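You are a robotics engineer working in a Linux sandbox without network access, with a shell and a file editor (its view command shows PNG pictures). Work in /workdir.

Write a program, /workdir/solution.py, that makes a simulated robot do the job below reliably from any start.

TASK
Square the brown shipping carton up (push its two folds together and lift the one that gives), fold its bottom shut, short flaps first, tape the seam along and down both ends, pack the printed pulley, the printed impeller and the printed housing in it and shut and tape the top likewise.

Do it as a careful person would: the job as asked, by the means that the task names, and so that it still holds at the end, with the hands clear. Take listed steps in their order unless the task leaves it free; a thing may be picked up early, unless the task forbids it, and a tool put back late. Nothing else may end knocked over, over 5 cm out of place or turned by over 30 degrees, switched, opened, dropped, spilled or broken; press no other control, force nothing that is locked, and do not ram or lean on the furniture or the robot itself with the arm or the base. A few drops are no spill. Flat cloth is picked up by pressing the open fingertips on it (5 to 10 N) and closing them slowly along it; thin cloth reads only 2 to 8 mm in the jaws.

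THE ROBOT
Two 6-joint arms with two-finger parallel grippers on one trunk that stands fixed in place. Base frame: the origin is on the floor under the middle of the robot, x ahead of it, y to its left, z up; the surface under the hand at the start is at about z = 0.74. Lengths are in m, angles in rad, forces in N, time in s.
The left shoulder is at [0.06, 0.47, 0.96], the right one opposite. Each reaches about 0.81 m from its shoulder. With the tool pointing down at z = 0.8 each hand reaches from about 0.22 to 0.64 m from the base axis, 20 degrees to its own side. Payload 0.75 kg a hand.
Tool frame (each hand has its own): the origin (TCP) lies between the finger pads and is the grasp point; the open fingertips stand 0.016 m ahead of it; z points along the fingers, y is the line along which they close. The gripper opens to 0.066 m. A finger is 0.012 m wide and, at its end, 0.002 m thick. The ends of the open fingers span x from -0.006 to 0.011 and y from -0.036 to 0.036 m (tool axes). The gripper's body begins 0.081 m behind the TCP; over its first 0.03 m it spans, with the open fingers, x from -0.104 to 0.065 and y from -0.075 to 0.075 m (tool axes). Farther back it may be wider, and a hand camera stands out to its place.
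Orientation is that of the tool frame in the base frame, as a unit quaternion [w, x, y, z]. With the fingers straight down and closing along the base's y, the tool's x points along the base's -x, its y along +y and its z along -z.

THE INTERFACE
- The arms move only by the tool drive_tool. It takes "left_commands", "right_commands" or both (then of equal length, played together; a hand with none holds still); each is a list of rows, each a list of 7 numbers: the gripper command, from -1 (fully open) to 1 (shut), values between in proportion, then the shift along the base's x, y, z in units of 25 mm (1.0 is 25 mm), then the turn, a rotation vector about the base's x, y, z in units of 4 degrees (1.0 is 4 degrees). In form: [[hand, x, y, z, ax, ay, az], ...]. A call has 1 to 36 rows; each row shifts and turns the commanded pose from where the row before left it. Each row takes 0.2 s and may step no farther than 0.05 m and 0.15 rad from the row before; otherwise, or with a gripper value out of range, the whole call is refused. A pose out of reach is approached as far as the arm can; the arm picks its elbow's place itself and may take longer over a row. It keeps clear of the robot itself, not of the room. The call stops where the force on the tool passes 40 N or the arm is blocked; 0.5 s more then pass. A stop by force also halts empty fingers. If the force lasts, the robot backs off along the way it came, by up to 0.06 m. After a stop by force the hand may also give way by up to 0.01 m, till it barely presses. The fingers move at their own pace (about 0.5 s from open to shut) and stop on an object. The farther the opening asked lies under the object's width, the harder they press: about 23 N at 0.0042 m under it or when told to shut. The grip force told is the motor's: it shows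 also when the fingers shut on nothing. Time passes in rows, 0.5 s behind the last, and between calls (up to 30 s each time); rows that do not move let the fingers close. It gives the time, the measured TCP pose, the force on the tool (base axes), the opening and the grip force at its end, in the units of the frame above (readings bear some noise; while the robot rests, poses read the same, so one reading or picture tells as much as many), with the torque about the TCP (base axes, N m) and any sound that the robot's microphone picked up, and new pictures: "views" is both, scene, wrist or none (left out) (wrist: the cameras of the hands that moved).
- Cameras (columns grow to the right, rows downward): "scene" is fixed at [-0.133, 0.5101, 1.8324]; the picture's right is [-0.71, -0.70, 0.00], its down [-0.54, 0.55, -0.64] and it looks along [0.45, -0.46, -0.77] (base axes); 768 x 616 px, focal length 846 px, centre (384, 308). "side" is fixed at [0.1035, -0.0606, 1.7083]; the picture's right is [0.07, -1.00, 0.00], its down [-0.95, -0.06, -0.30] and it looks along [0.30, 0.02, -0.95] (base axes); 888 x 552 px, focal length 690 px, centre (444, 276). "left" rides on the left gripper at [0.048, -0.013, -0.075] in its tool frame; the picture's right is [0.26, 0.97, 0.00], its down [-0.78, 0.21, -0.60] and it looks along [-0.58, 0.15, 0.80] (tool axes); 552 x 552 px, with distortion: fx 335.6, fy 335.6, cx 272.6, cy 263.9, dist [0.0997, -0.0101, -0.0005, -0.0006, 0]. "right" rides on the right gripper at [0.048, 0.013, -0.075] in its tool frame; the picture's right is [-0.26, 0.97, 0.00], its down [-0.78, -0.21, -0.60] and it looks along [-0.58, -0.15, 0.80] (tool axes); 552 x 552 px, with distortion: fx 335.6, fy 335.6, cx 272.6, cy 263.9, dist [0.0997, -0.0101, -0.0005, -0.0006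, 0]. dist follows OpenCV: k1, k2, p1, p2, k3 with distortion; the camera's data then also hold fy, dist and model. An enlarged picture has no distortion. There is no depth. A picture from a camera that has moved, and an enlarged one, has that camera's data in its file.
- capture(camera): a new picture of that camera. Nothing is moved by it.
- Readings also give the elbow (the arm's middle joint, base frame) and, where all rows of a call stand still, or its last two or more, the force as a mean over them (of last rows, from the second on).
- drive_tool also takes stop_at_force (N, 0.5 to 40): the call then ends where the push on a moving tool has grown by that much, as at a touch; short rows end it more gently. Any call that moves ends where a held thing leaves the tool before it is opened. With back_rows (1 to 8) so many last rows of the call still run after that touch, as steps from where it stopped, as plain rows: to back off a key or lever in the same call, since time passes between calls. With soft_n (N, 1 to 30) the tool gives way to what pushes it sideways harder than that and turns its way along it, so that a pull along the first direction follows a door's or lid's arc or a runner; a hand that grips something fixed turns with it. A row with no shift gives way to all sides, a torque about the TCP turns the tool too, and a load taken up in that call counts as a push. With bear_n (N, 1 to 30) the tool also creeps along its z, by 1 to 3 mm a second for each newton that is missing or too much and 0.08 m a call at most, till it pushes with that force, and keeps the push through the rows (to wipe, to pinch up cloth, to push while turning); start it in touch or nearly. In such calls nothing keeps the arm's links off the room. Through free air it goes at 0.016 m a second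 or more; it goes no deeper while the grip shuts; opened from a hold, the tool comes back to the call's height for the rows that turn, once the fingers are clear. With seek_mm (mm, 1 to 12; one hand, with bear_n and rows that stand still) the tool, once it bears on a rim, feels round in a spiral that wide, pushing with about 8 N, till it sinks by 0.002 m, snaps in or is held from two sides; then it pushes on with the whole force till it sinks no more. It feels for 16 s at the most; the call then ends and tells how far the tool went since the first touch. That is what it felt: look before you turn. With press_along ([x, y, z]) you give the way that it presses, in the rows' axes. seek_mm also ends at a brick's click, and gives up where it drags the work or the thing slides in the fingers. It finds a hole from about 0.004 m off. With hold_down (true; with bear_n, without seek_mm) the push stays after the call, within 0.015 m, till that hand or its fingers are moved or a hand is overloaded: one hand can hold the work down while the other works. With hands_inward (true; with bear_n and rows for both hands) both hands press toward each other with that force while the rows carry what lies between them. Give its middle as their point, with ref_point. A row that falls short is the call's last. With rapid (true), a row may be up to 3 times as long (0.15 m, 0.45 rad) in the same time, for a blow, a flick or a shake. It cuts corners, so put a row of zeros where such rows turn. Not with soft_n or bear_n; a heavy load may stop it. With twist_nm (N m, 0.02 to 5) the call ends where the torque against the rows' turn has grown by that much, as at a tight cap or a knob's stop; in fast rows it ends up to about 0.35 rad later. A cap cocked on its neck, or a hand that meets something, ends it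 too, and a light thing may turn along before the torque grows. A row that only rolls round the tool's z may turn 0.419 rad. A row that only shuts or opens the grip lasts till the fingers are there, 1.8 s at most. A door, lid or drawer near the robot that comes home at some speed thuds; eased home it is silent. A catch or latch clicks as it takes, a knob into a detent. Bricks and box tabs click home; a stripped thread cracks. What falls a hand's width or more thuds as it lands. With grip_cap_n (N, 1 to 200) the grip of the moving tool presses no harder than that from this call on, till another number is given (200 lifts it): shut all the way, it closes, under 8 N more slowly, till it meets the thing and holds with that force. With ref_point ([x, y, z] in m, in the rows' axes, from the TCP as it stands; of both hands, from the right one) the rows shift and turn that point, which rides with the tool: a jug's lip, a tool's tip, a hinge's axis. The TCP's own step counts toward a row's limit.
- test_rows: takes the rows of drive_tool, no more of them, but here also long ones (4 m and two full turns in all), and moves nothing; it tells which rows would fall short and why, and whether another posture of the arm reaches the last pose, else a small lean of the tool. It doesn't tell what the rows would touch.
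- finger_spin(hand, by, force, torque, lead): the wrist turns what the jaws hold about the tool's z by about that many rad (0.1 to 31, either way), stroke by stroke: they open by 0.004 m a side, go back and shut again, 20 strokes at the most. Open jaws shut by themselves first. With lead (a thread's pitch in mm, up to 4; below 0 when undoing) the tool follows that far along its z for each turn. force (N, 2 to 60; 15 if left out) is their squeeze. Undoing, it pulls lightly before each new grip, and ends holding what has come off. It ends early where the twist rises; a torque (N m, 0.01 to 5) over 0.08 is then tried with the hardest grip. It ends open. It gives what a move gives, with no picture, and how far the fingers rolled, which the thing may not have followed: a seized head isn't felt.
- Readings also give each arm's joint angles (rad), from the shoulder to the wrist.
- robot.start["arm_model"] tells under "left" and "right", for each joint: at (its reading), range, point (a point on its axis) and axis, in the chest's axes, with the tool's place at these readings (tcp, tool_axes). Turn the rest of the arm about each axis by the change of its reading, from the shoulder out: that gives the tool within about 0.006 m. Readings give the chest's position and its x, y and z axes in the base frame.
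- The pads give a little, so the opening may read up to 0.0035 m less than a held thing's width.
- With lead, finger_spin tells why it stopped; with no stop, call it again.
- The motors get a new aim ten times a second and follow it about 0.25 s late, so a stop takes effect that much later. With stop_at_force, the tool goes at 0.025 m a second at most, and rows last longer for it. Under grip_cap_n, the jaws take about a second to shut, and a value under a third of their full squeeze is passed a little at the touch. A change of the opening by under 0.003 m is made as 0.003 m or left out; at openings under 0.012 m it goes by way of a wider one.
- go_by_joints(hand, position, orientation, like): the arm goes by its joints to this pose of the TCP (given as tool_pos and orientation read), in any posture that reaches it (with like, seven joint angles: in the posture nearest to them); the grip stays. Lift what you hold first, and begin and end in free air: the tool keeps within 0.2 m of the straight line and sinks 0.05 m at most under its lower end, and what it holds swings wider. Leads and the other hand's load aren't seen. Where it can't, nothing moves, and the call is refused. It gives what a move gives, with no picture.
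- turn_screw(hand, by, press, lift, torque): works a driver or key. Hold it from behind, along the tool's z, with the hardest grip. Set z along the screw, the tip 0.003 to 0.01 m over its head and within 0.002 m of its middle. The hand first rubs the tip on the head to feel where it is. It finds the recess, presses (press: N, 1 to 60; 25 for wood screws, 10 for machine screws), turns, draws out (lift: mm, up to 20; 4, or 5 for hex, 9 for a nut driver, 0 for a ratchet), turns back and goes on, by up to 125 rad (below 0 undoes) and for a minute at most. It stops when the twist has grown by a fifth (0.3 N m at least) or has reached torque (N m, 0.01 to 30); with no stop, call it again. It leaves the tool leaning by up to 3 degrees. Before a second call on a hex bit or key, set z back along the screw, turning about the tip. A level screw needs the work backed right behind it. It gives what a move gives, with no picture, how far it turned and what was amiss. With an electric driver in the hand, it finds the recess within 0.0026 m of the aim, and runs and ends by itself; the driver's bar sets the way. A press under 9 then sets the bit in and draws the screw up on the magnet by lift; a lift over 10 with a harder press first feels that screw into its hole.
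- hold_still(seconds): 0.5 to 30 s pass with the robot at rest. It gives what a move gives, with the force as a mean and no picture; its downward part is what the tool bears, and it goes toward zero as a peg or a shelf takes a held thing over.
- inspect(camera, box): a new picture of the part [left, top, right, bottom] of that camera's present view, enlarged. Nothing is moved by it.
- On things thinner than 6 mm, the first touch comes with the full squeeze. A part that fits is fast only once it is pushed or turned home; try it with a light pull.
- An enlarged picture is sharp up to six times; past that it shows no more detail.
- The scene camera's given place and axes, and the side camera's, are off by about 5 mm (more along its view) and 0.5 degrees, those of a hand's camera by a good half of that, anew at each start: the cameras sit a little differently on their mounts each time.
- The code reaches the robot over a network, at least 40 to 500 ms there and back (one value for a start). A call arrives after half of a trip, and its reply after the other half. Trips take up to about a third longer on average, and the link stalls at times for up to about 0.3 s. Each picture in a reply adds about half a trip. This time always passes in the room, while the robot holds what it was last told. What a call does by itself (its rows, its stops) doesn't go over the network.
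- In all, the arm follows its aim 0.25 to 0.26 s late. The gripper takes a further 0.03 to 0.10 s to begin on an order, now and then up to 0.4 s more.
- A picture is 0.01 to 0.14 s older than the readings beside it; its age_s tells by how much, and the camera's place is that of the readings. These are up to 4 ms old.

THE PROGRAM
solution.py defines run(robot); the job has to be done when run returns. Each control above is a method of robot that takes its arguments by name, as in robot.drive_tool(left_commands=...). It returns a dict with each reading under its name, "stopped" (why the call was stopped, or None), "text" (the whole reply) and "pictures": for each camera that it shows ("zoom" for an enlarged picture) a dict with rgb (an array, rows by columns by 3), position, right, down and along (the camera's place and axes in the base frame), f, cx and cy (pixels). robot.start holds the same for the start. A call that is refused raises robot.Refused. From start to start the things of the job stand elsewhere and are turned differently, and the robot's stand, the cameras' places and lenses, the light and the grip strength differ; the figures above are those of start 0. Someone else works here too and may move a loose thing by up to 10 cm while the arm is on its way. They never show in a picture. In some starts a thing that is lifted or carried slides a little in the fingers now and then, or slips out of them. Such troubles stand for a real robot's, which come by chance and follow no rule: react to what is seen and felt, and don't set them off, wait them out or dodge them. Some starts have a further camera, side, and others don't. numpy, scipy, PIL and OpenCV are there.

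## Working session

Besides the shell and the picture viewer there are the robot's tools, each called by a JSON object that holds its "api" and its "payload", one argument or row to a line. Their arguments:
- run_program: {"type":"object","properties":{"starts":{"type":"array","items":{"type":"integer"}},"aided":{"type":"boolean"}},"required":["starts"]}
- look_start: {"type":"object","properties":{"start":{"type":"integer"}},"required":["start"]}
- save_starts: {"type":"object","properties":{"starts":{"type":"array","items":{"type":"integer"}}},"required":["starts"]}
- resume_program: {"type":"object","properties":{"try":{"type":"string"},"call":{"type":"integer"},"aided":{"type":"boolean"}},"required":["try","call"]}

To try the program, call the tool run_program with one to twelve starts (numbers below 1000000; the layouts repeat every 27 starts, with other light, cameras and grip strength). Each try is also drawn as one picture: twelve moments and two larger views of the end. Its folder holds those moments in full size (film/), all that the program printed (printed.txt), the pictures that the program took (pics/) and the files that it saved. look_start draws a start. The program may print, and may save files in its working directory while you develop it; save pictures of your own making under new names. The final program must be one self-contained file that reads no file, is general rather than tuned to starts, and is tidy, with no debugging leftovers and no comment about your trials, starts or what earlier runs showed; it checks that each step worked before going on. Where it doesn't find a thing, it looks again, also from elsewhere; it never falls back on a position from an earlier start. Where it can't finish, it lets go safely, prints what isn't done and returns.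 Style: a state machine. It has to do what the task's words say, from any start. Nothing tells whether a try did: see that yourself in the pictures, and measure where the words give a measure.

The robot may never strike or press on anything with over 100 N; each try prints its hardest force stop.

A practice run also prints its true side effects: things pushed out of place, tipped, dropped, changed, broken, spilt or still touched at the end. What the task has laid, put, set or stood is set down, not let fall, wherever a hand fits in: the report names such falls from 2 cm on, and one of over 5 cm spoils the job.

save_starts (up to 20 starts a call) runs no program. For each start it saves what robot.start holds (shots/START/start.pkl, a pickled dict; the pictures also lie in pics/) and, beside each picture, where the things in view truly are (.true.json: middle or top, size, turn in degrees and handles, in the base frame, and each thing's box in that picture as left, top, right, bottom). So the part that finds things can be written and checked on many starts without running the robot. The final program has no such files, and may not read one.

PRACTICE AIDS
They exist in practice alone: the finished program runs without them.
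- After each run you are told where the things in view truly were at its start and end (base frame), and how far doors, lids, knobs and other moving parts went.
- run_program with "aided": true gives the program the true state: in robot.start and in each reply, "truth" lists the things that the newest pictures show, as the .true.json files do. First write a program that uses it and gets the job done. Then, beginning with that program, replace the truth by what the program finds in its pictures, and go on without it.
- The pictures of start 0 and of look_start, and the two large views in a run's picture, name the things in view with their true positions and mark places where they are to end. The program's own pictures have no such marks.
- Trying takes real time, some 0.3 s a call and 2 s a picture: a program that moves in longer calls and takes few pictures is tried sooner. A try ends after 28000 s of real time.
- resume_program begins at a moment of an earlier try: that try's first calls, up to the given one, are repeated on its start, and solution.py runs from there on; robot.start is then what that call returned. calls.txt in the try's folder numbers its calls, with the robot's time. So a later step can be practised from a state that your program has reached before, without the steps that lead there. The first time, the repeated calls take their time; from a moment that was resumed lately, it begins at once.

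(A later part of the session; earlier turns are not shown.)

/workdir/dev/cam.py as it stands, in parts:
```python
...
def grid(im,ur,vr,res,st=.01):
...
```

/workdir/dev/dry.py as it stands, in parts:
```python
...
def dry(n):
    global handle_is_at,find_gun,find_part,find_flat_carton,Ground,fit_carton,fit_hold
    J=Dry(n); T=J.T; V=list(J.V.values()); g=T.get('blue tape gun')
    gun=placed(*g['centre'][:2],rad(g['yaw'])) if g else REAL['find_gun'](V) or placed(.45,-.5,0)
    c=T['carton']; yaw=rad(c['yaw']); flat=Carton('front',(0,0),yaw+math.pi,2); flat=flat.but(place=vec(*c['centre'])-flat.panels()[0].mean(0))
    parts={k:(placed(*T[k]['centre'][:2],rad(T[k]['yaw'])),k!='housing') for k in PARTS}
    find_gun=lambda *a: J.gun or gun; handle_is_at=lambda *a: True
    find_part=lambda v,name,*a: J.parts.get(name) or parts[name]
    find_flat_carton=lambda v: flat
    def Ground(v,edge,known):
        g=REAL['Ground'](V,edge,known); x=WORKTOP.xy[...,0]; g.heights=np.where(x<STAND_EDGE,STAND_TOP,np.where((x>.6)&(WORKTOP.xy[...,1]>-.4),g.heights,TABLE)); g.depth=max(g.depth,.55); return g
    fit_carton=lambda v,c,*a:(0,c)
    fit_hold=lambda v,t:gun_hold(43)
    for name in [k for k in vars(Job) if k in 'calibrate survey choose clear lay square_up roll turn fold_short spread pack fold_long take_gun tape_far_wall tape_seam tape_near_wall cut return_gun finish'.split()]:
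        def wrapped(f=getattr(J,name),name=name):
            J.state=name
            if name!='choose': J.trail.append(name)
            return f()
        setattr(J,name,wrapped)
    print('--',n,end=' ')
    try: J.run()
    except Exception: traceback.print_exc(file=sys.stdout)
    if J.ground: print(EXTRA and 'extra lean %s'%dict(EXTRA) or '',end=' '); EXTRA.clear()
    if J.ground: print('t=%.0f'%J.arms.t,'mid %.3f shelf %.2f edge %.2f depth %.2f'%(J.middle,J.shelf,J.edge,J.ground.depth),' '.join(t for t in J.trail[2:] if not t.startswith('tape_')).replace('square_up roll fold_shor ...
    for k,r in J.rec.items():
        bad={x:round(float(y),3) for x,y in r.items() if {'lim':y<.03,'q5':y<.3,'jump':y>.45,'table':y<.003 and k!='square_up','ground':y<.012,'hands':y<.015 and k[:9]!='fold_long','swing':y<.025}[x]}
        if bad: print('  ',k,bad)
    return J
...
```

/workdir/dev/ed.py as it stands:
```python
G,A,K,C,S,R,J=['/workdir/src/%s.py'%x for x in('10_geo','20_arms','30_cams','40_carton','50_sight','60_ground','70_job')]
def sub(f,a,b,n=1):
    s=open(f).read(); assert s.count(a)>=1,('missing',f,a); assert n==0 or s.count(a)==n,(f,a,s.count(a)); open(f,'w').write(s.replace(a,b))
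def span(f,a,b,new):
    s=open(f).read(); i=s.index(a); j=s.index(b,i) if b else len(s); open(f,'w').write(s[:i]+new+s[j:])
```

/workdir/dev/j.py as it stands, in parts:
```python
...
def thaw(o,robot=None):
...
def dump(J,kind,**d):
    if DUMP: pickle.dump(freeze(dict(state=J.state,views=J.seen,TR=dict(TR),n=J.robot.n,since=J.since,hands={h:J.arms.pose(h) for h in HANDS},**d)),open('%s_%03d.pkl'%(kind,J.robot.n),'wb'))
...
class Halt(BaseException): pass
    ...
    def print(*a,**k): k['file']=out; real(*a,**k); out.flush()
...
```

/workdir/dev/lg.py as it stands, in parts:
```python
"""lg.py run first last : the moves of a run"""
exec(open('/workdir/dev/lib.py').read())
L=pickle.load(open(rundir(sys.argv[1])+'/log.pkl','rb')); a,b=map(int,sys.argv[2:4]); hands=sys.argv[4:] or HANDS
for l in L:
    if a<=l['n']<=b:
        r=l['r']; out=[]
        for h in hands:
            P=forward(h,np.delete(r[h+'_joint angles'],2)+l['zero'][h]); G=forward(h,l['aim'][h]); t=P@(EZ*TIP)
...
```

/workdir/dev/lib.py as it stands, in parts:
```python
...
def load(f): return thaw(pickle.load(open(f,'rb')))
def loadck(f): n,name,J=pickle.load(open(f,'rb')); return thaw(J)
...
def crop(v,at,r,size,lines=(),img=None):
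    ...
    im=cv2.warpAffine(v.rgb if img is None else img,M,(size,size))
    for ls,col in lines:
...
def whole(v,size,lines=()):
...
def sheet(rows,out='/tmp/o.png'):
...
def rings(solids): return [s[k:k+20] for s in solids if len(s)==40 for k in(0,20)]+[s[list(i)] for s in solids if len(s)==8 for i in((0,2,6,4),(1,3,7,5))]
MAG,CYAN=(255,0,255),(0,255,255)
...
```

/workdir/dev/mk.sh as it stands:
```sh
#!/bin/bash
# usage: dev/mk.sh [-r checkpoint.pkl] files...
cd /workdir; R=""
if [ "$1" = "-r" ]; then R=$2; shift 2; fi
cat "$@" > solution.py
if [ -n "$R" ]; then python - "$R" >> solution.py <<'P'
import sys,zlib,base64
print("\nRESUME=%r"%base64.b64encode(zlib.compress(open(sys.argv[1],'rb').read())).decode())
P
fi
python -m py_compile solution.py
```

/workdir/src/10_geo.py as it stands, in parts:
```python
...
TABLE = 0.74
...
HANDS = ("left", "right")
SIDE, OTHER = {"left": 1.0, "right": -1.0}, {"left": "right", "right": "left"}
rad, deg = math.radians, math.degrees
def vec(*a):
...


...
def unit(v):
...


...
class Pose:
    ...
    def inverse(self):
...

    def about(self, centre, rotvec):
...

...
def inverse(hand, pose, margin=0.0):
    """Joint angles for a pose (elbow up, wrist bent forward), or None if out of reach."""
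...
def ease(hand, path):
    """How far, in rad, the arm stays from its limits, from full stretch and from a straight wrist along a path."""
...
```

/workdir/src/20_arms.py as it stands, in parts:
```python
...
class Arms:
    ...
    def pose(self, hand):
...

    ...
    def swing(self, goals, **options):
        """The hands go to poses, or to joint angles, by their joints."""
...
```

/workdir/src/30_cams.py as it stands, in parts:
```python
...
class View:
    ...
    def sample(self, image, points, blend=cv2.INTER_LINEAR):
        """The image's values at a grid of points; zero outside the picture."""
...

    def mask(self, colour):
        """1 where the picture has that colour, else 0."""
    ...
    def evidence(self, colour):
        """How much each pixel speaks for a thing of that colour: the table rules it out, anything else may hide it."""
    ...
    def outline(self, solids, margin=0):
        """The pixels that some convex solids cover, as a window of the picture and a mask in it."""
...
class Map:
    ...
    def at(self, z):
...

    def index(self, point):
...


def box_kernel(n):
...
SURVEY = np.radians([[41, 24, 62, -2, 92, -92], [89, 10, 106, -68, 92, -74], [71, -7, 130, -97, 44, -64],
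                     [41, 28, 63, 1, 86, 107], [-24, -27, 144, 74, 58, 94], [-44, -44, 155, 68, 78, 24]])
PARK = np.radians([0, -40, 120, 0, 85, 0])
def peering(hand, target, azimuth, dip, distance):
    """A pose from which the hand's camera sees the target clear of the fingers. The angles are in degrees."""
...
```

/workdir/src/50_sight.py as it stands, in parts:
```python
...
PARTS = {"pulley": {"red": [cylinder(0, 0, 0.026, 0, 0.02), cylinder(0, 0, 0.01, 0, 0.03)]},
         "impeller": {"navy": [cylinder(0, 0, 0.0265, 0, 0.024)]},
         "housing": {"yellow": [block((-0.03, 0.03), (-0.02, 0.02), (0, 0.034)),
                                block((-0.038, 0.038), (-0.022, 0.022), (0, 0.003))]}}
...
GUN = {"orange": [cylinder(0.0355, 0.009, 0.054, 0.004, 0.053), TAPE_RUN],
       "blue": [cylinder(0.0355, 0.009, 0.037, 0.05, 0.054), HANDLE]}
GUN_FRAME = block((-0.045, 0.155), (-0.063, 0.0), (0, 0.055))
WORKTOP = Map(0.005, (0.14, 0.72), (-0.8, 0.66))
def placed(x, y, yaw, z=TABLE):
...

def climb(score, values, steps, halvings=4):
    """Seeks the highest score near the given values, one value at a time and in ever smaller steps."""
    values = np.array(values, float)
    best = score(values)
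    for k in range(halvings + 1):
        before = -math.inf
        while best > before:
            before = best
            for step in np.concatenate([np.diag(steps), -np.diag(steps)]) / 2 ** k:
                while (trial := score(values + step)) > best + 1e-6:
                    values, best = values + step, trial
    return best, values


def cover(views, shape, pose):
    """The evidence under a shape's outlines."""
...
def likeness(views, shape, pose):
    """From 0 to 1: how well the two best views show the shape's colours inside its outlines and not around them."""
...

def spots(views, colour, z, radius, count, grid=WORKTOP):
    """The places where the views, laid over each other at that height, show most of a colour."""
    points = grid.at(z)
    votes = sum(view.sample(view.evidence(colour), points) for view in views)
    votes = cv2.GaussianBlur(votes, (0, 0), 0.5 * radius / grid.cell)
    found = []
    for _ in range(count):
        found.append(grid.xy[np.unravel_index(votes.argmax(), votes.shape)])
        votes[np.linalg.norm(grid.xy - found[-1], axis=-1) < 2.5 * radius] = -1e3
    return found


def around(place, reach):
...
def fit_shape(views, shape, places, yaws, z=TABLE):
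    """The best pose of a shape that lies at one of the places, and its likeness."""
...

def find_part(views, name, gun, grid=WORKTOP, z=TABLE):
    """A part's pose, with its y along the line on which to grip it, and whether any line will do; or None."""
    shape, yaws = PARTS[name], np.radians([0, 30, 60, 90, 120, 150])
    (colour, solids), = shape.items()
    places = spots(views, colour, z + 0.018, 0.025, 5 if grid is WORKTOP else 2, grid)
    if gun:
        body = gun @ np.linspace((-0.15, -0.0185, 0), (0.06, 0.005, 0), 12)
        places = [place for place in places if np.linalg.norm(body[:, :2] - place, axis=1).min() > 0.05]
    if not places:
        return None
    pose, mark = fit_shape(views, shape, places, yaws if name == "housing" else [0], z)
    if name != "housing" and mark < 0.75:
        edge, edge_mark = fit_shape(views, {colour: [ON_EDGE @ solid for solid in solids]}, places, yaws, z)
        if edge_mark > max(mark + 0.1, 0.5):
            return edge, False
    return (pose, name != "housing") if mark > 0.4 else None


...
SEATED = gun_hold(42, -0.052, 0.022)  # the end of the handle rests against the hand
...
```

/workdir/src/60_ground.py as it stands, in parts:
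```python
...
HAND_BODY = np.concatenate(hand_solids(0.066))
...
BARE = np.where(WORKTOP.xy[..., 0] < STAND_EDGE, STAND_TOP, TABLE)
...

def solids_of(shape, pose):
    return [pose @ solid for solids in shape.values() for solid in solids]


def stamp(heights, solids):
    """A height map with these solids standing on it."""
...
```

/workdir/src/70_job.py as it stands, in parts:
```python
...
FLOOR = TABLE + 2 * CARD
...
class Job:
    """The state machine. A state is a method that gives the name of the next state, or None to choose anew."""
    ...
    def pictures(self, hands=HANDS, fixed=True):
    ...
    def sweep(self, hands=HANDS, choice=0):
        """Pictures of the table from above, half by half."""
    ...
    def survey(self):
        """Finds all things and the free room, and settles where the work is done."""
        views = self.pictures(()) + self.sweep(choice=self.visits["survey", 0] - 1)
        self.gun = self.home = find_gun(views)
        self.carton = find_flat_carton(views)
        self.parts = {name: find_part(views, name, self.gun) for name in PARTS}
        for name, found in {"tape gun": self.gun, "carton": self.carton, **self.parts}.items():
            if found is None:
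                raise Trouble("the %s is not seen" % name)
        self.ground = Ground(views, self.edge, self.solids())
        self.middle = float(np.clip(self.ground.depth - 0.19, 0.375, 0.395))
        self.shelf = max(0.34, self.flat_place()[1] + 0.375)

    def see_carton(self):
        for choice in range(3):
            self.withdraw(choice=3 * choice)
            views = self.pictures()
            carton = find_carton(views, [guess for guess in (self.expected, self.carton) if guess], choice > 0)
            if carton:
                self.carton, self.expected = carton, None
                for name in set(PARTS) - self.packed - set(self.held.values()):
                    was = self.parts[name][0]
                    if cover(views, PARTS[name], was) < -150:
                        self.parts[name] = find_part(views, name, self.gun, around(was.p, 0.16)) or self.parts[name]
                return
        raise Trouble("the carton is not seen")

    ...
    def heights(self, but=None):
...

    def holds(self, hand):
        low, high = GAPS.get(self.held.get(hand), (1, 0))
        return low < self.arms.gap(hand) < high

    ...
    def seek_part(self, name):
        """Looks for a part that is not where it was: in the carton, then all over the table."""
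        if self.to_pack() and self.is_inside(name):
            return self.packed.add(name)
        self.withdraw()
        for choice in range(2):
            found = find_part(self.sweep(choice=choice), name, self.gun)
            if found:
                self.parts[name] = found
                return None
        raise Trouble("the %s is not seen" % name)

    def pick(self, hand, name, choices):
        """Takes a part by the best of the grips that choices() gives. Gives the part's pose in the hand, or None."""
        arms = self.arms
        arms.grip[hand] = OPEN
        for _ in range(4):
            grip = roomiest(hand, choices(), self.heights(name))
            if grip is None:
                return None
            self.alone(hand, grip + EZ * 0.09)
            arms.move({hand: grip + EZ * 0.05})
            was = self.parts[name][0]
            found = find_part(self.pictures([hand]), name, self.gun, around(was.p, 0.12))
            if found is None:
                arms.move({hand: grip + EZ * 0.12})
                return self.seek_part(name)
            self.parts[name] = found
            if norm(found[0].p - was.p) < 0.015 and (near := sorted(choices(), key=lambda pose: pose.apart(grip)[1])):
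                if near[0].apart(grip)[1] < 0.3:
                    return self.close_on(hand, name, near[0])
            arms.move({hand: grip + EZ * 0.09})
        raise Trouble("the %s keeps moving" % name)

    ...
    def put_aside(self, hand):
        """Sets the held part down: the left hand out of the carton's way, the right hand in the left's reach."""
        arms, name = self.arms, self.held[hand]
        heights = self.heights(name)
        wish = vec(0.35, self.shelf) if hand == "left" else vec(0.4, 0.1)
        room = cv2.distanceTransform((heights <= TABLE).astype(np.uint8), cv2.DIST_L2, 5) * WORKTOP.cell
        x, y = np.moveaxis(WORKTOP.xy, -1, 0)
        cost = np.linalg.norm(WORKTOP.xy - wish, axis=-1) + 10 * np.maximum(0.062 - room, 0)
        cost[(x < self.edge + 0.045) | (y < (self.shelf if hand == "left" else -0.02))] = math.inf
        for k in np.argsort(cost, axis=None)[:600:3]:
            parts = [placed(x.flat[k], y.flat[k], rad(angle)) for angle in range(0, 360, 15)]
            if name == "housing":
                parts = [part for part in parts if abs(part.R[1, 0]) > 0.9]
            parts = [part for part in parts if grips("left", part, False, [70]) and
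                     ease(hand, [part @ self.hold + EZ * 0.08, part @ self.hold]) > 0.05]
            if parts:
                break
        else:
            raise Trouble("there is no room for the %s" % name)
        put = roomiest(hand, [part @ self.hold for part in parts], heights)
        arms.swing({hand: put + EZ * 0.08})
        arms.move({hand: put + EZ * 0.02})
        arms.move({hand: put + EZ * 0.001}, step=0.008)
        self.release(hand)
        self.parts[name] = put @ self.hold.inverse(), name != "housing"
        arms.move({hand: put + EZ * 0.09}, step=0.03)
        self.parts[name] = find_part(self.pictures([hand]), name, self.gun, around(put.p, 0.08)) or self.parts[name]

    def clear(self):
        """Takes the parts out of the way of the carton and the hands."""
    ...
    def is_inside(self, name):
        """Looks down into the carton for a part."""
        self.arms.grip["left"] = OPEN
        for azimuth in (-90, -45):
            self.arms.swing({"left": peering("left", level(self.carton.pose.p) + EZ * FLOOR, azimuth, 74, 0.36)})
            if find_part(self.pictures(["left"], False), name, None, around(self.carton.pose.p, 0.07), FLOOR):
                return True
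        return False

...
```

View /tmp/o.png

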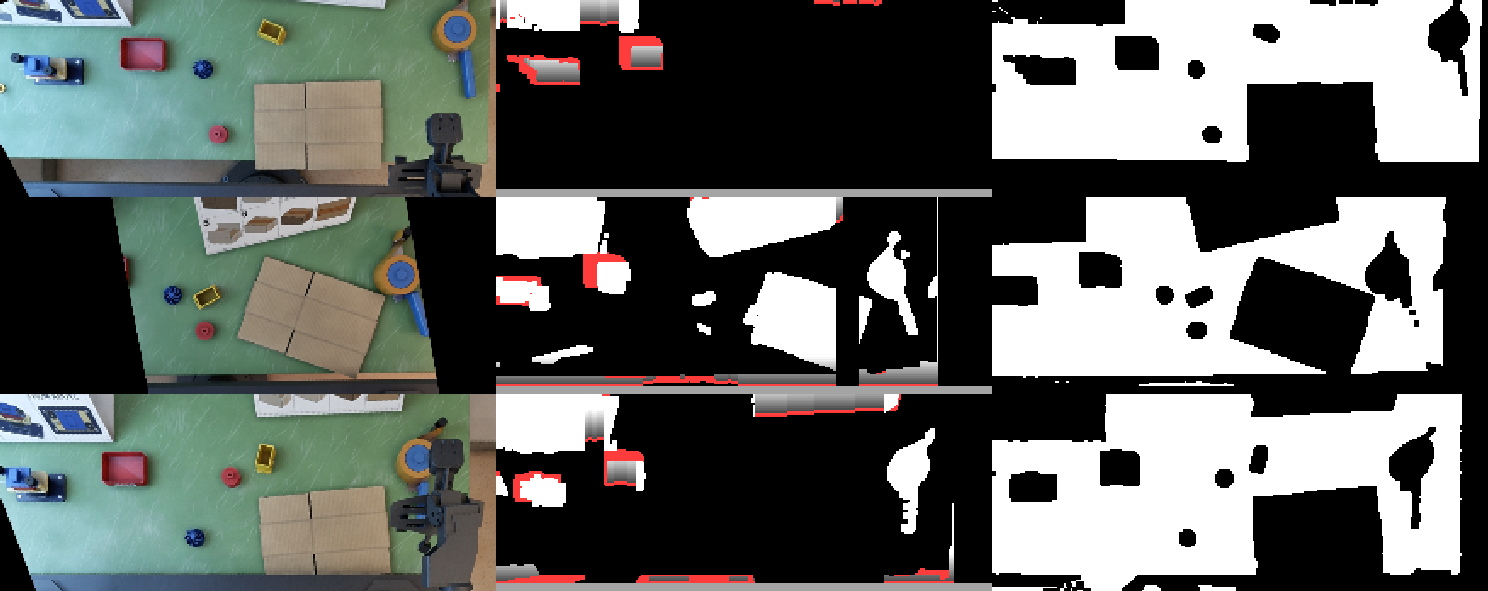

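```bash
cd /workdir; grep -n "impeller\|housing" runs/067_start159/log.txt | cut -c1-110 | head -14; cat > /tmp/t.py <<'P'
exec(open('/workdir/dev/lib.py').read())
rows=[]
for f,name in (('cfind_387','impeller'),('pimpeller_460','impeller'),('cfind_241','housing')):
    d=load('runs/067_start159/%s.pkl'%f); t=d['TR'][name]['centre']; P=placed(*t[:2],rad(d['TR'][name]['yaw'])); row=[]
    for v in d['views']:
        hsv=cv2.cvtColor(cv2.GaussianBlur(v.rgb.astype(np.float32),(0,0),1.5),cv2.COLOR_RGB2HSV); w,m=v.outline(solids_of(PARTS[name],P))
        if m.sum()>5 and len(row)<5: row.append(crop(v,vec(*t),.07,220,[(rings(solids_of(PARTS[name],P)),MAG)])); print(f,v.name,m.sum(),np.percentile(hsv[w][m>0],[20,50,80],axis=0).T.round(2).tolist(),round(cover([v],PARTS[name],P)),round(likeness([v],PARTS[name],P),2))
    rows.append(row)
sheet(rows)
P
python /tmp/t.py | sed 's/\(\.[0-9][0-9]\)[0-9]*/\1/g'
```

```text
8:    impeller #52 [484. 177.] err [-1. -1.] False  
9:    housing #52 [351.  66.] err [-1. -4.] 1  
12:    impeller #62 [486. 174.] err [ 1. -4.] False  
13:    impeller #76 [348. 339.] err [ 2. -2.] False  
14:    housing #81 [350.  68.] err [-2. -2.] 0  
15:    housing #95 [432. 362.] err [ 1. -4.] -1  
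29:    housing #211 None err None None  ('MISSEEN', [0.431, 0.366, 0.757])
34:    impeller #241 None err None None  ('MISSEEN', [0.346, 0.341, 0.754])
35:    housing #241 None err None None  ('MISSEEN', [0.431, 0.366, 0.757])
55:    impeller #387 [536. 489.] err [190. 148.] False  ('MISSEEN', [0.346, 0.341, 0.754])
58:    housing #404 None err None None  ('MISSEEN', [0.431, 0.366, 0.757])
63:    housing #431 None err None None  ('MISSEEN', [0.431, 0.366, 0.757])
65:    impeller #436 None err None None  ('MISSEEN', [0.346, 0.341, 0.754])
66:    impeller #439 None err None None  ('MISSEEN', [0.346, 0.341, 0.754])
cfind_387 right 582 [[31.75, 31.93, 32.12], [0.52, 0.52, 0.52], [105.51, 106.98, 107.73]] -87 0.0
cfind_387 scene 639 [[21.9, 28.43, 29.81], [0.14, 0.26, 0.31], [26.06, 35.31, 91.1]] -96 0.0
pimpeller_460 left 411 [[0.0, 0.0, 0.0], [0.0, 0.0, 0.0], [0.0, 0.0, 0.0]] -62 0.0
pimpeller_460 left 2775 [[216.77, 221.76, 223.76], [0.71, 0.79, 0.86], [85.86, 123.36, 150.9]] 2129 0.83
pimpeller_460 left 3453 [[216.4, 222.13, 224.32], [0.7, 0.81, 0.88], [101.11, 135.7, 160.09]] 2499 0.82
pimpeller_460 right 356 [[0.0, 0.0, 26.66], [0.0, 0.0, 0.28], [0.0, 0.0, 0.01]] -53 0.0
pimpeller_460 right 592 [[31.52, 31.77, 32.02], [0.4, 0.4, 0.41], [131.83, 133.85, 135.23]] -89 0.0
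cfind_241 right 693 [[31.58, 31.87, 40.49], [0.48, 0.51, 0.52], [97.0, 98.83, 100.96]] -42 0.08
cfind_241 scene 770 [[30.83, 31.46, 32.06], [0.44, 0.46, 0.49], [71.04, 90.56, 100.0]] -116 0.0
cfind_241 side 50 [[85.93, 214.27, 214.7], [0.29, 0.52, 0.53], [84.16, 89.12, 95.33]] -6 0.01
```

View /tmp/o.png

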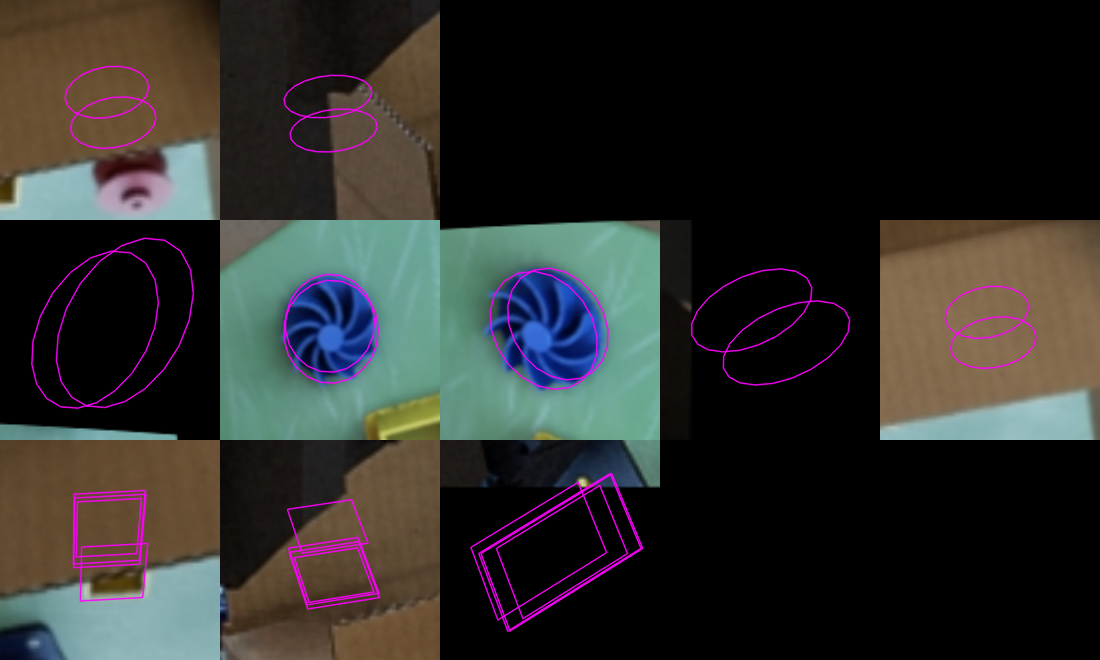

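```bash
cd /workdir; cat > /tmp/t.py <<'P'
exec(open('/workdir/dev/lib.py').read())
d=load('runs/067_start159/pimpeller_460.pkl'); V=d['views']; print([v.name for v in V])
for p in spots(V,'navy',TABLE+.018,.025,5):
    P,m=fit_shape(V,PARTS['impeller'],[p],[0]); print(p,P.p,round(m,2),round(cover(V,PARTS['impeller'],P)),[round(likeness([v],PARTS['impeller'],P),2) for v in V])
J=loadck('runs/067_start159/ck_431_pack.pkl'); h=J.ground.heights; print(h[WORKTOP.index(vec(.53,.484))],h[WORKTOP.index(vec(.346,.341))])
sheet([[whole(v,330) for v in V[:3]]])
P
python /tmp/t.py;  F=1 python dev/lg.py 067_start159 533 545 left | cut -c1-200
```

```text
['left', 'left', 'left', 'right', 'right', 'right', 'left', 'right', 'scene', 'side']
[0.715 0.56 ] [0.734 0.526 0.74 ] 0.42 1138 [0.0, 0.43, 0.4, -0.25, -0.08, 0.0, 0.0, -0.38, -0.33, -0.04]
[0.52 0.48] [0.53  0.484 0.74 ] 0.48 2194 [0.0, 0.45, 0.4, 0.0, 0.0, 0.0, 0.0, 0.51, 0.03, 0.0]
[ 0.55 -0.58] [ 0.55  -0.593  0.74 ] 0.3 1809 [-0.03, 0.0, 0.0, 0.0, 0.0, 0.43, -0.06, 0.0, 0.16, 0.11]
[ 0.455 -0.62 ] [ 0.47  -0.613  0.74 ] 0.24 495 [0.0, 0.0, 0.0, 0.0, 0.0, 0.01, -0.06, 0.0, 0.17, 0.3]
[0.715 0.42 ] [0.738 0.412 0.74 ] 0.3 2047 [0.0, 0.07, 0.12, 0.06, -0.04, 0.0, 0.0, -0.09, -0.06, 0.48]
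0.815 0.74
534 pa l[532 487 835] m[-3 -1 -2] g66 P[0 0 0] F[0 -1 3]
535 pa l[534 487 821] m[0 -1 24] g66 P[0 0 0] F[-4 0 4] stopped in row 1 (left hand):
536 pa l[534 487 821] m[0 1 0] g66 P[0 0 0] F[-2 -1 -4]
537 pa l[534 487 821] m[0 1 0] g66 P[0 0 0] F[-2 -2 -5]
538 pa l[528 483 854] m[3 1 5] g66 P[0 0 0] F[7 0 -4]
539 pa l[531 483 993] m[7 1 8] g66 P[0 0 0] F[0 0 -5]
540 pa l[527 483 988] m[2 1 3] g66 P[0 0 0] F[4 -1 1]
541 pa l[527 483 987] m[2 1 2] g66 P[0 0 0] F[3 0 2]
542 pa l[527 483 987] m[2 1 2] g66 P[0 0 0] F[3 0 2]
543 pa l[527 483 987] m[2 1 2] g66 P[0 0 0] F[3 0 2]
544 pa l[527 483 987] m[2 1 2] g66 P[0 0 0] F[3 0 2]
545 pa l[527 483 987] m[2 1 2] g66 P[0 0 0] F[3 -1 2]
```

```bash
cd /workdir; python - <<'P'
exec(open('/workdir/dev/ed.py').read())
sub(S,'''def spots(views, colour, z, radius, count, grid=WORKTOP):
    """The places where the views, laid over each other at that height, show most of a colour."""
    points = grid.at(z)
    votes = sum(view.sample(view.evidence(colour), points) for view in views)
''','''def spots(views, colour, z, radius, count, grid=WORKTOP, free=1.0):
    """The places where the views, laid over each other at that height, show most of a colour."""
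    points = grid.at(z)
    votes = sum(view.sample(view.evidence(colour), points) for view in views) * free - (1 - free) * len(views)
''')
span(S,'def find_part(','    pose, mark = fit_shape(views, shape, places, yaws if','''def find_part(views, name, heights, grid=WORKTOP, z=TABLE):
    """A part's pose, with its y along the line on which to grip it, and whether any line will do; or None.

    It is not sought where something else stands on the map of heights.
    """
    shape, yaws = PARTS[name], np.radians([0, 30, 60, 90, 120, 150])
    (colour, solids), = shape.items()
    free = cv2.erode((heights <= TABLE).astype(np.float32), box_kernel(3))
    places = spots(views, colour, z + 0.018, 0.025, 6 if grid is WORKTOP else 2, grid, free[WORKTOP.index(grid.xy)])
''')
sub(S,'''        if edge_mark > max(mark + 0.1, 0.5):
            return edge, False
    return (pose, name != "housing") if mark > 0.4 else None
''','''        if edge_mark > max(mark + 0.1, 0.5) and free[WORKTOP.index(edge.p)]:
            return edge, False
    return (pose, name != "housing") if mark > 0.4 and free[WORKTOP.index(pose.p)] else None


def is_gone(views, shape, pose):
    """Whether a view shows bare table where the shape should be."""
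    outlines = [(view, *view.outline(solids_of(shape, pose))) for view in views]
    return any((view.mask("table") * view.clear())[window][mask > 0].sum() > 0.5 * mask.sum() + 30 for view, window, mask in outlines)
''')
sub(R,'''def solids_of(shape, pose):
    return [pose @ solid for solids in shape.values() for solid in solids]


''','')
sub(S,'''def climb(''','''def solids_of(shape, pose):
    return [pose @ solid for solids in shape.values() for solid in solids]


def climb(''')
sub(J,'''        self.parts = {name: find_part(views, name, self.gun) for name in PARTS}''','''        self.parts = {name: self.gun and self.spot(views, name) for name in PARTS}''')
sub(J,'''                    if cover(views, PARTS[name], was) < -150:
                        self.parts[name] = find_part(views, name, self.gun, around(was.p, 0.16)) or self.parts[name]''','''                    if is_gone(views, PARTS[name], was):
                        self.parts[name] = self.spot(views, name, around(was.p, 0.13)) or self.parts[name]''')
sub(J,'found = find_part(self.sweep(choice=choice), name, self.gun)','found = self.spot(self.sweep(choice=choice), name)')
sub(J,'found = find_part(self.pictures([hand]), name, self.gun, around(was.p, 0.12))','found = self.spot(self.pictures([hand]), name, around(was.p, 0.12))')
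sub(J,'find_part(self.pictures([hand]), name, self.gun, around(put.p, 0.08))','self.spot(self.pictures([hand]), name, around(put.p, 0.08))')
sub(J,'name, None, around(self.carton.pose.p, 0.07), FLOOR)','name, BARE, around(self.carton.pose.p, 0.07), FLOOR)')
sub(J,'''    def holds(self, hand):''','''    def spot(self, views, name, grid=WORKTOP):
        """Finds a part on the table, away from the tape gun and from all that is no part of the job."""
        gun = solids_of(GUN, self.gun) + [self.gun @ GUN_FRAME]
        return find_part(views, name, stamp(self.ground.heights if self.ground else BARE, gun), grid)

    def holds(self, hand):''')
P
grep -h "tape_\|cut\|hold\|fit #\|gun #" runs/067_start141/log.txt runs/067_start138/log.txt | cut -c1-200
```

```text
    gun #31 (array([ 582., -680.]), 4.6) | true False
    fit #275 BOT(364,-48) y-1 sq88 f[90, 90, 88, 90] | true BOT(357,-43) y1 sq87 f[90, 90, 90, 91] d11 
>take_gun #275 t=424
    gun #279 (array([ 579., -676.]), 5.7) | true False
    hold #296 dip 51.8 [-58.  -18.5  19.7]
>tape_far_wall #297 t=460
       tape_far_wall -37(126,20,-44 l8) . . -14(124,20,-19 l11) . .
       tape_far_wall -44(125,25,-51 l7) . . -22(125,22,-27 l10) . . 1(98,30,8 l9) .
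       tape_far_wall -44(124,-10,-51 l7)r .r . -22(123,-9,-25 l9) .r . 1(117,-7,1 l12)r .
>tape_seam #334 t=494
tape_seam: the roller has left the top of the carton
>return_gun #360 t=523
    gun #370 (array([ 596., -684.]), 3.4) | true ([0.594, -0.673, 0.769], 6.0, 0)
    fit #458 BOT(367,-46) y-1 sq90 f[88, 90, 90, 90] | true BOT(360,-41) y0 sq88 f[90, 90, 90, 91] d12 
>take_gun #458 t=656
    gun #462 (array([ 597., -684.]), 3.4) | true False
    hold #478 dip 53.0 [-61.  -18.5  23. ]
>tape_far_wall #479 t=691
       tape_far_wall 98(113,-19,3 l19) . . 72(110,-19,3 l20) . . 33(32,-83,4 l6)
       tape_far_wall -37(127,17,-48 l8) . . -14(125,18,-24 l11) . .
       tape_far_wall -44(123,23,-56 l7) . . -22(124,25,-31 l9) . . 1(123,24,-4 l13) .
       tape_far_wall -44(124,-3,-56 l7)r . .r -22(123,-1,-30 l9) .r . 1(124,-2,-11 l12) .r
>tape_seam #516 t=725
       tape_seam 98(95,6,7 l15)r .r . 72(65,9,8 l7)r . . 33(32,3,8 l6)r .r . -7(-9,7,8 l6)r .r .r -46(-49,4,8 l6) .r .r -85(-88,6,8 l6) .r
>tape_near_wall #548 t=759
       tape_near_wall -20(-130,14,-23 l56)r . . -2(-128,-21,-8 l57)
       tape_near_wall -16(-128,-15,-21 l58) .r . -36(-129,-21,-44 l57)
       tape_near_wall -20(-127,-18,-26 l58) .r . -1(-113,-19,9 l62) .
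       tape_near_wall -16(-128,-20,-21 l58) . . -36(-128,-23,-44 l58) .
       tape_near_wall -20(-130,-40,-26 l57) . . -1(-97,-43,14 l63) .
       tape_near_wall -16(-129,-42,-24 l57) . . -36(-128,-46,-47 l57) .
       tape_near_wall -20(-128,-31,-25 l58) . . 2(-87,-40,29 l67) .S
       tape_near_wall -16(-130,-33,-21 l58) . . -40(-130,-39,-49 l57) .
tape_near_wall: the tape does not take on the end wall
    gun #31 (array([ 528., -558.]), 4.6) | true ([0.526, -0.553, 0.769], 6.0, 0)
    fit #218 BOT(364,-42) y0 sq90 f[88, 90, 86, 90] | true BOT(368,-39) y1 sq88 f[90, 90, 90, 90] d9 
>take_gun #218 t=355
    gun #222 (array([ 527., -558.]), 4.6) | true False
    hold #237 dip 43.0 [-55.  -18.5  25.2]
>tape_far_wall #238 t=392
       tape_far_wall -37(122,-4,-48 l8)r .r . -14(123,-7,-19 l12)r . .r
>tape_seam #249 t=405
       tape_seam 98(96,-3,8 l16)r .r . 72(68,0,9 l9)r . . 33(30,-6,10 l6)r .r . -7(-7,-4,9 l8)r .r . -46(-49,-5,10 l7)r .r .r -85(-88,-3,10 l6) .r
>tape_near_wall #280 t=440
       tape_near_wall -20(-129,10,-21 l57)r . . -2(-130,7,-13 l55)
       tape_near_wall -16(-129,7,-29 l55)r . . -36(-129,6,-49 l55)r
>cut #296 t=457
       cut 48(-130,6,-48 l47) .S
>return_gun #306 t=470
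    gun #316 (array([ 534., -562.]), 4.6) | true ([0.534, -0.557, 0.769], 4.0, 0)
    fit #507 TOP(390,-44) y-358 sq87 f[89, 90, 88, 90] | true TOP(390,-41) y2 sq88 f[90, 90, 90, 90] d5 
>take_gun #507 t=827
    gun #511 (array([ 535., -562.]), 3.4) | true ([0.534, -0.557, 0.769], 4.0, 0)
    hold #525 dip 45.5 [-59.1 -18.5  25.5]
>tape_far_wall #526 t=864
       tape_far_wall -37(123,-8,-47 l8)r .r . -14(124,-7,-21 l12)r . .
>tape_seam #537 t=876
       tape_seam 98(97,-5,7 l16)r .r . 72(73,-3,8 l10)r . .r 33(34,-5,9 l7)r . .r -7(-5,-5,8 l7)r . .r -46(-44,-4,8 l8)r .r . -85(-87,-4,8 l6)r .r
>tape_near_wall #568 t=915
       tape_near_wall -20(-126,3,-27 l57)r . . -2(-127,-1,-12 l55)
       tape_near_wall -16(-127,-4,-30 l55) .r . -36(-127,-4,-48 l55)
       tape_near_wall -20(-128,-6,-31 l55) . . -1(-127,-10,-14 l55) .
       tape_near_wall -16(-127,-26,-28 l56) . . -36(-126,-25,-46 l56) .
       tape_near_wall -20(-125,-48,-30 l56) . . -1(-126,-45,-9 l56) .
       tape_near_wall -16(-125,-57,-26 l57) . . -36(-125,-54,-44 l56) .
       tape_near_wall -20(-125,-46,-31 l56) . . 2(-100,-38,8 l61) .
       tape_near_wall -16(-124,-39,-24 l58) . . -40(-124,-44,-49 l58) .
tape_near_wall: the tape does not take on the end wall
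>return_gun #647 t=994
    gun #657 (array([ 541., -563.]), 2.3) | true ([0.54, -0.557, 0.769], 4.0, 0)
    fit #684 TOP(395,-42) y-355 sq90 f[73, 90, 90, 90] | true TOP(394,-38) y4 sq87 f[90, 90, 90, 90] d24 
>take_gun #684 t=1059
    gun #688 (array([ 542., -563.]), 2.3) | true ([0.54, -0.557, 0.769], 4.0, 0)
    hold #702 dip 43.0 [-55.4 -18.5  23.2]
>tape_far_wall #703 t=1096
       tape_far_wall -37(126,0,-47 l8)r .r . -14(124,1,-21 l11)r . .r
>tape_seam #714 t=1108
       tape_seam 98(94,2,8 l14)r .r . 72(70,6,8 l9)r . .r 33(32,2,9 l7)r . .r -7(-6,2,9 l7)r .r . -46(-49,1,9 l6)r .r .r -85(-90,1,9 l6) .r
>tape_near_wall #745 t=1146
       tape_near_wall -20(-127,3,-25 l57)r . . -2(-126,1,-13 l55)
       tape_near_wall -16(-128,2,-27 l54)r .r . -36(-127,1,-49 l55)r
>cut #761 t=1162
       cut 48(-126,1,-48 l47) .r .S
>return_gun #772 t=1177
    gun #782 (array([ 535., -563.]), 2.3) | true ([0.535, -0.557, 0.769], 4.0, 0)
```

```bash
cd /workdir; cat > /tmp/t.py <<'P'
exec(open('/workdir/dev/lib.py').read())
row=[]
for f in sorted(glob.glob('runs/*/hold_*.pkl')):
    d=pickle.load(open(f,'rb')); names=[v['name'] for v in d['views']]
    if 'right' in names and len(row)<2: d=thaw(d); print(f,names); row.append(whole(d['views'][names.index('right')],450))
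d=load('runs/067_start141/hold_296.pkl'); G=d['hands']['right']@d['result'].inverse(); G0=d['hands']['right']@SEATED.inverse()
rows=[row,[crop(v,G.p,.2,450,[(rings(solids_of(GUN,G)),MAG),(rings(solids_of(GUN,G0)),CYAN)]) for v in d['views']]]
sheet(rows); print(d['TR']['blue tape gun'])
P
python /tmp/t.py
```

```text
runs/049_start15/hold_245.pkl ['right', 'scene', 'side']
runs/049_start15/hold_329.pkl ['right', 'scene', 'side']
{'name': 'blue tape gun', 'centre': [0.455, -0.267, 1.097], 'size': [0.307, 0.125, 0.058], 'yaw': 0.0, 'tilt': 90, 'foot_top_z': [0.932, 1.262], 'handles': [[0.412, -0.268, 1.182]], 'call': 296}
```

View /tmp/o.png

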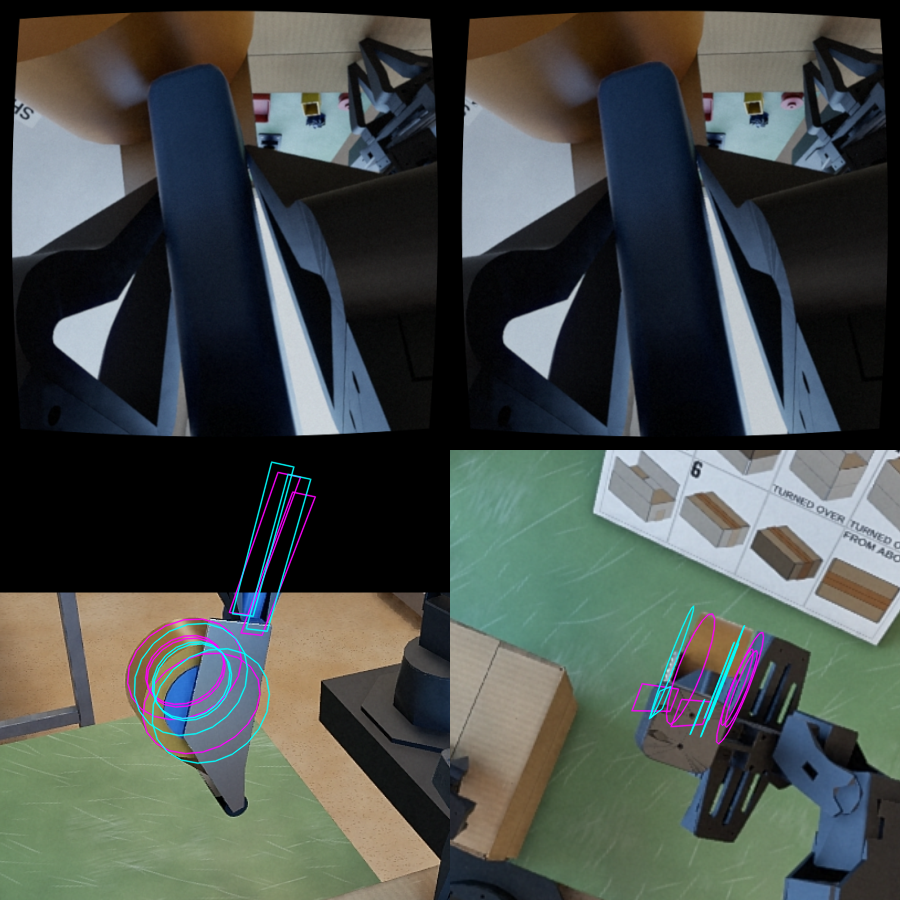

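```bash
cd /workdir
cat > dev/k1.py <<'P'

def run(robot):
    import pickle
    J=Job(robot); A=J.arms; rng=np.random.default_rng(1); out=[]
    def draw(hand):
        while True:
            P=peering(hand,vec(rng.uniform(.36,.52),SIDE[hand]*rng.uniform(.05,.5),TABLE),rng.uniform(0,360),rng.uniform(42,85),rng.uniform(.28,.42))
            cam=P@vec(.048,0,-.075); P=P.about(cam,unit(P.R@vec(-.36,.09*SIDE[hand],.93))*rng.uniform(-2.5,2.5)); B=P@HAND_BODY
            if ease(hand,[P])>.08 and B[:,2].min()>.93 and B[:,0].max()<.53 and (B[:,1]*SIDE[hand]).min()>.05 and B[:,0].min()>.12: return inverse(hand,P)
    Q={}
    for h in HANDS:
        pool=[draw(h) for _ in range(44)]; Q[h]=[A.aim[h]]
        while pool: Q[h].append(pool.pop(int(np.argmin([np.abs(q-Q[h][-1]).max() for q in pool]))))
        Q[h]=[SURVEY[k-3*(h=='left')] for k in range(6)]+Q[h][1:]
    for k in range(len(Q['left'])):
        try: A.swing({h:Q[h][k] for h in HANDS},rest=1)
        except (Trouble,robot.Refused) as e: print(e); continue
        for h in HANDS:
            r=robot.capture(camera=h); p=r['pictures'][h]; p['rgb']=cv2.imencode('.png',p['rgb'])[1]; out.append((h,p,{a:b for a,b in A.reading.items() if a not in('pictures','truth')},dict(A.lead),r.get('truth')))
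    A.swing({h:PARK for h in HANDS})
    for h in J.fixed:
        r=robot.capture(camera=h); p=r['pictures'][h]; p['rgb']=cv2.imencode('.png',p['rgb'])[1]; out.append((h,p,{a:b for a,b in A.reading.items() if a not in('pictures','truth')},dict(A.lead),r.get('truth')))
    pickle.dump(out,open('kin.pkl','wb'))
P
dev/mk.sh src/*.py dev/k1.py
```

```text
(no output)
```

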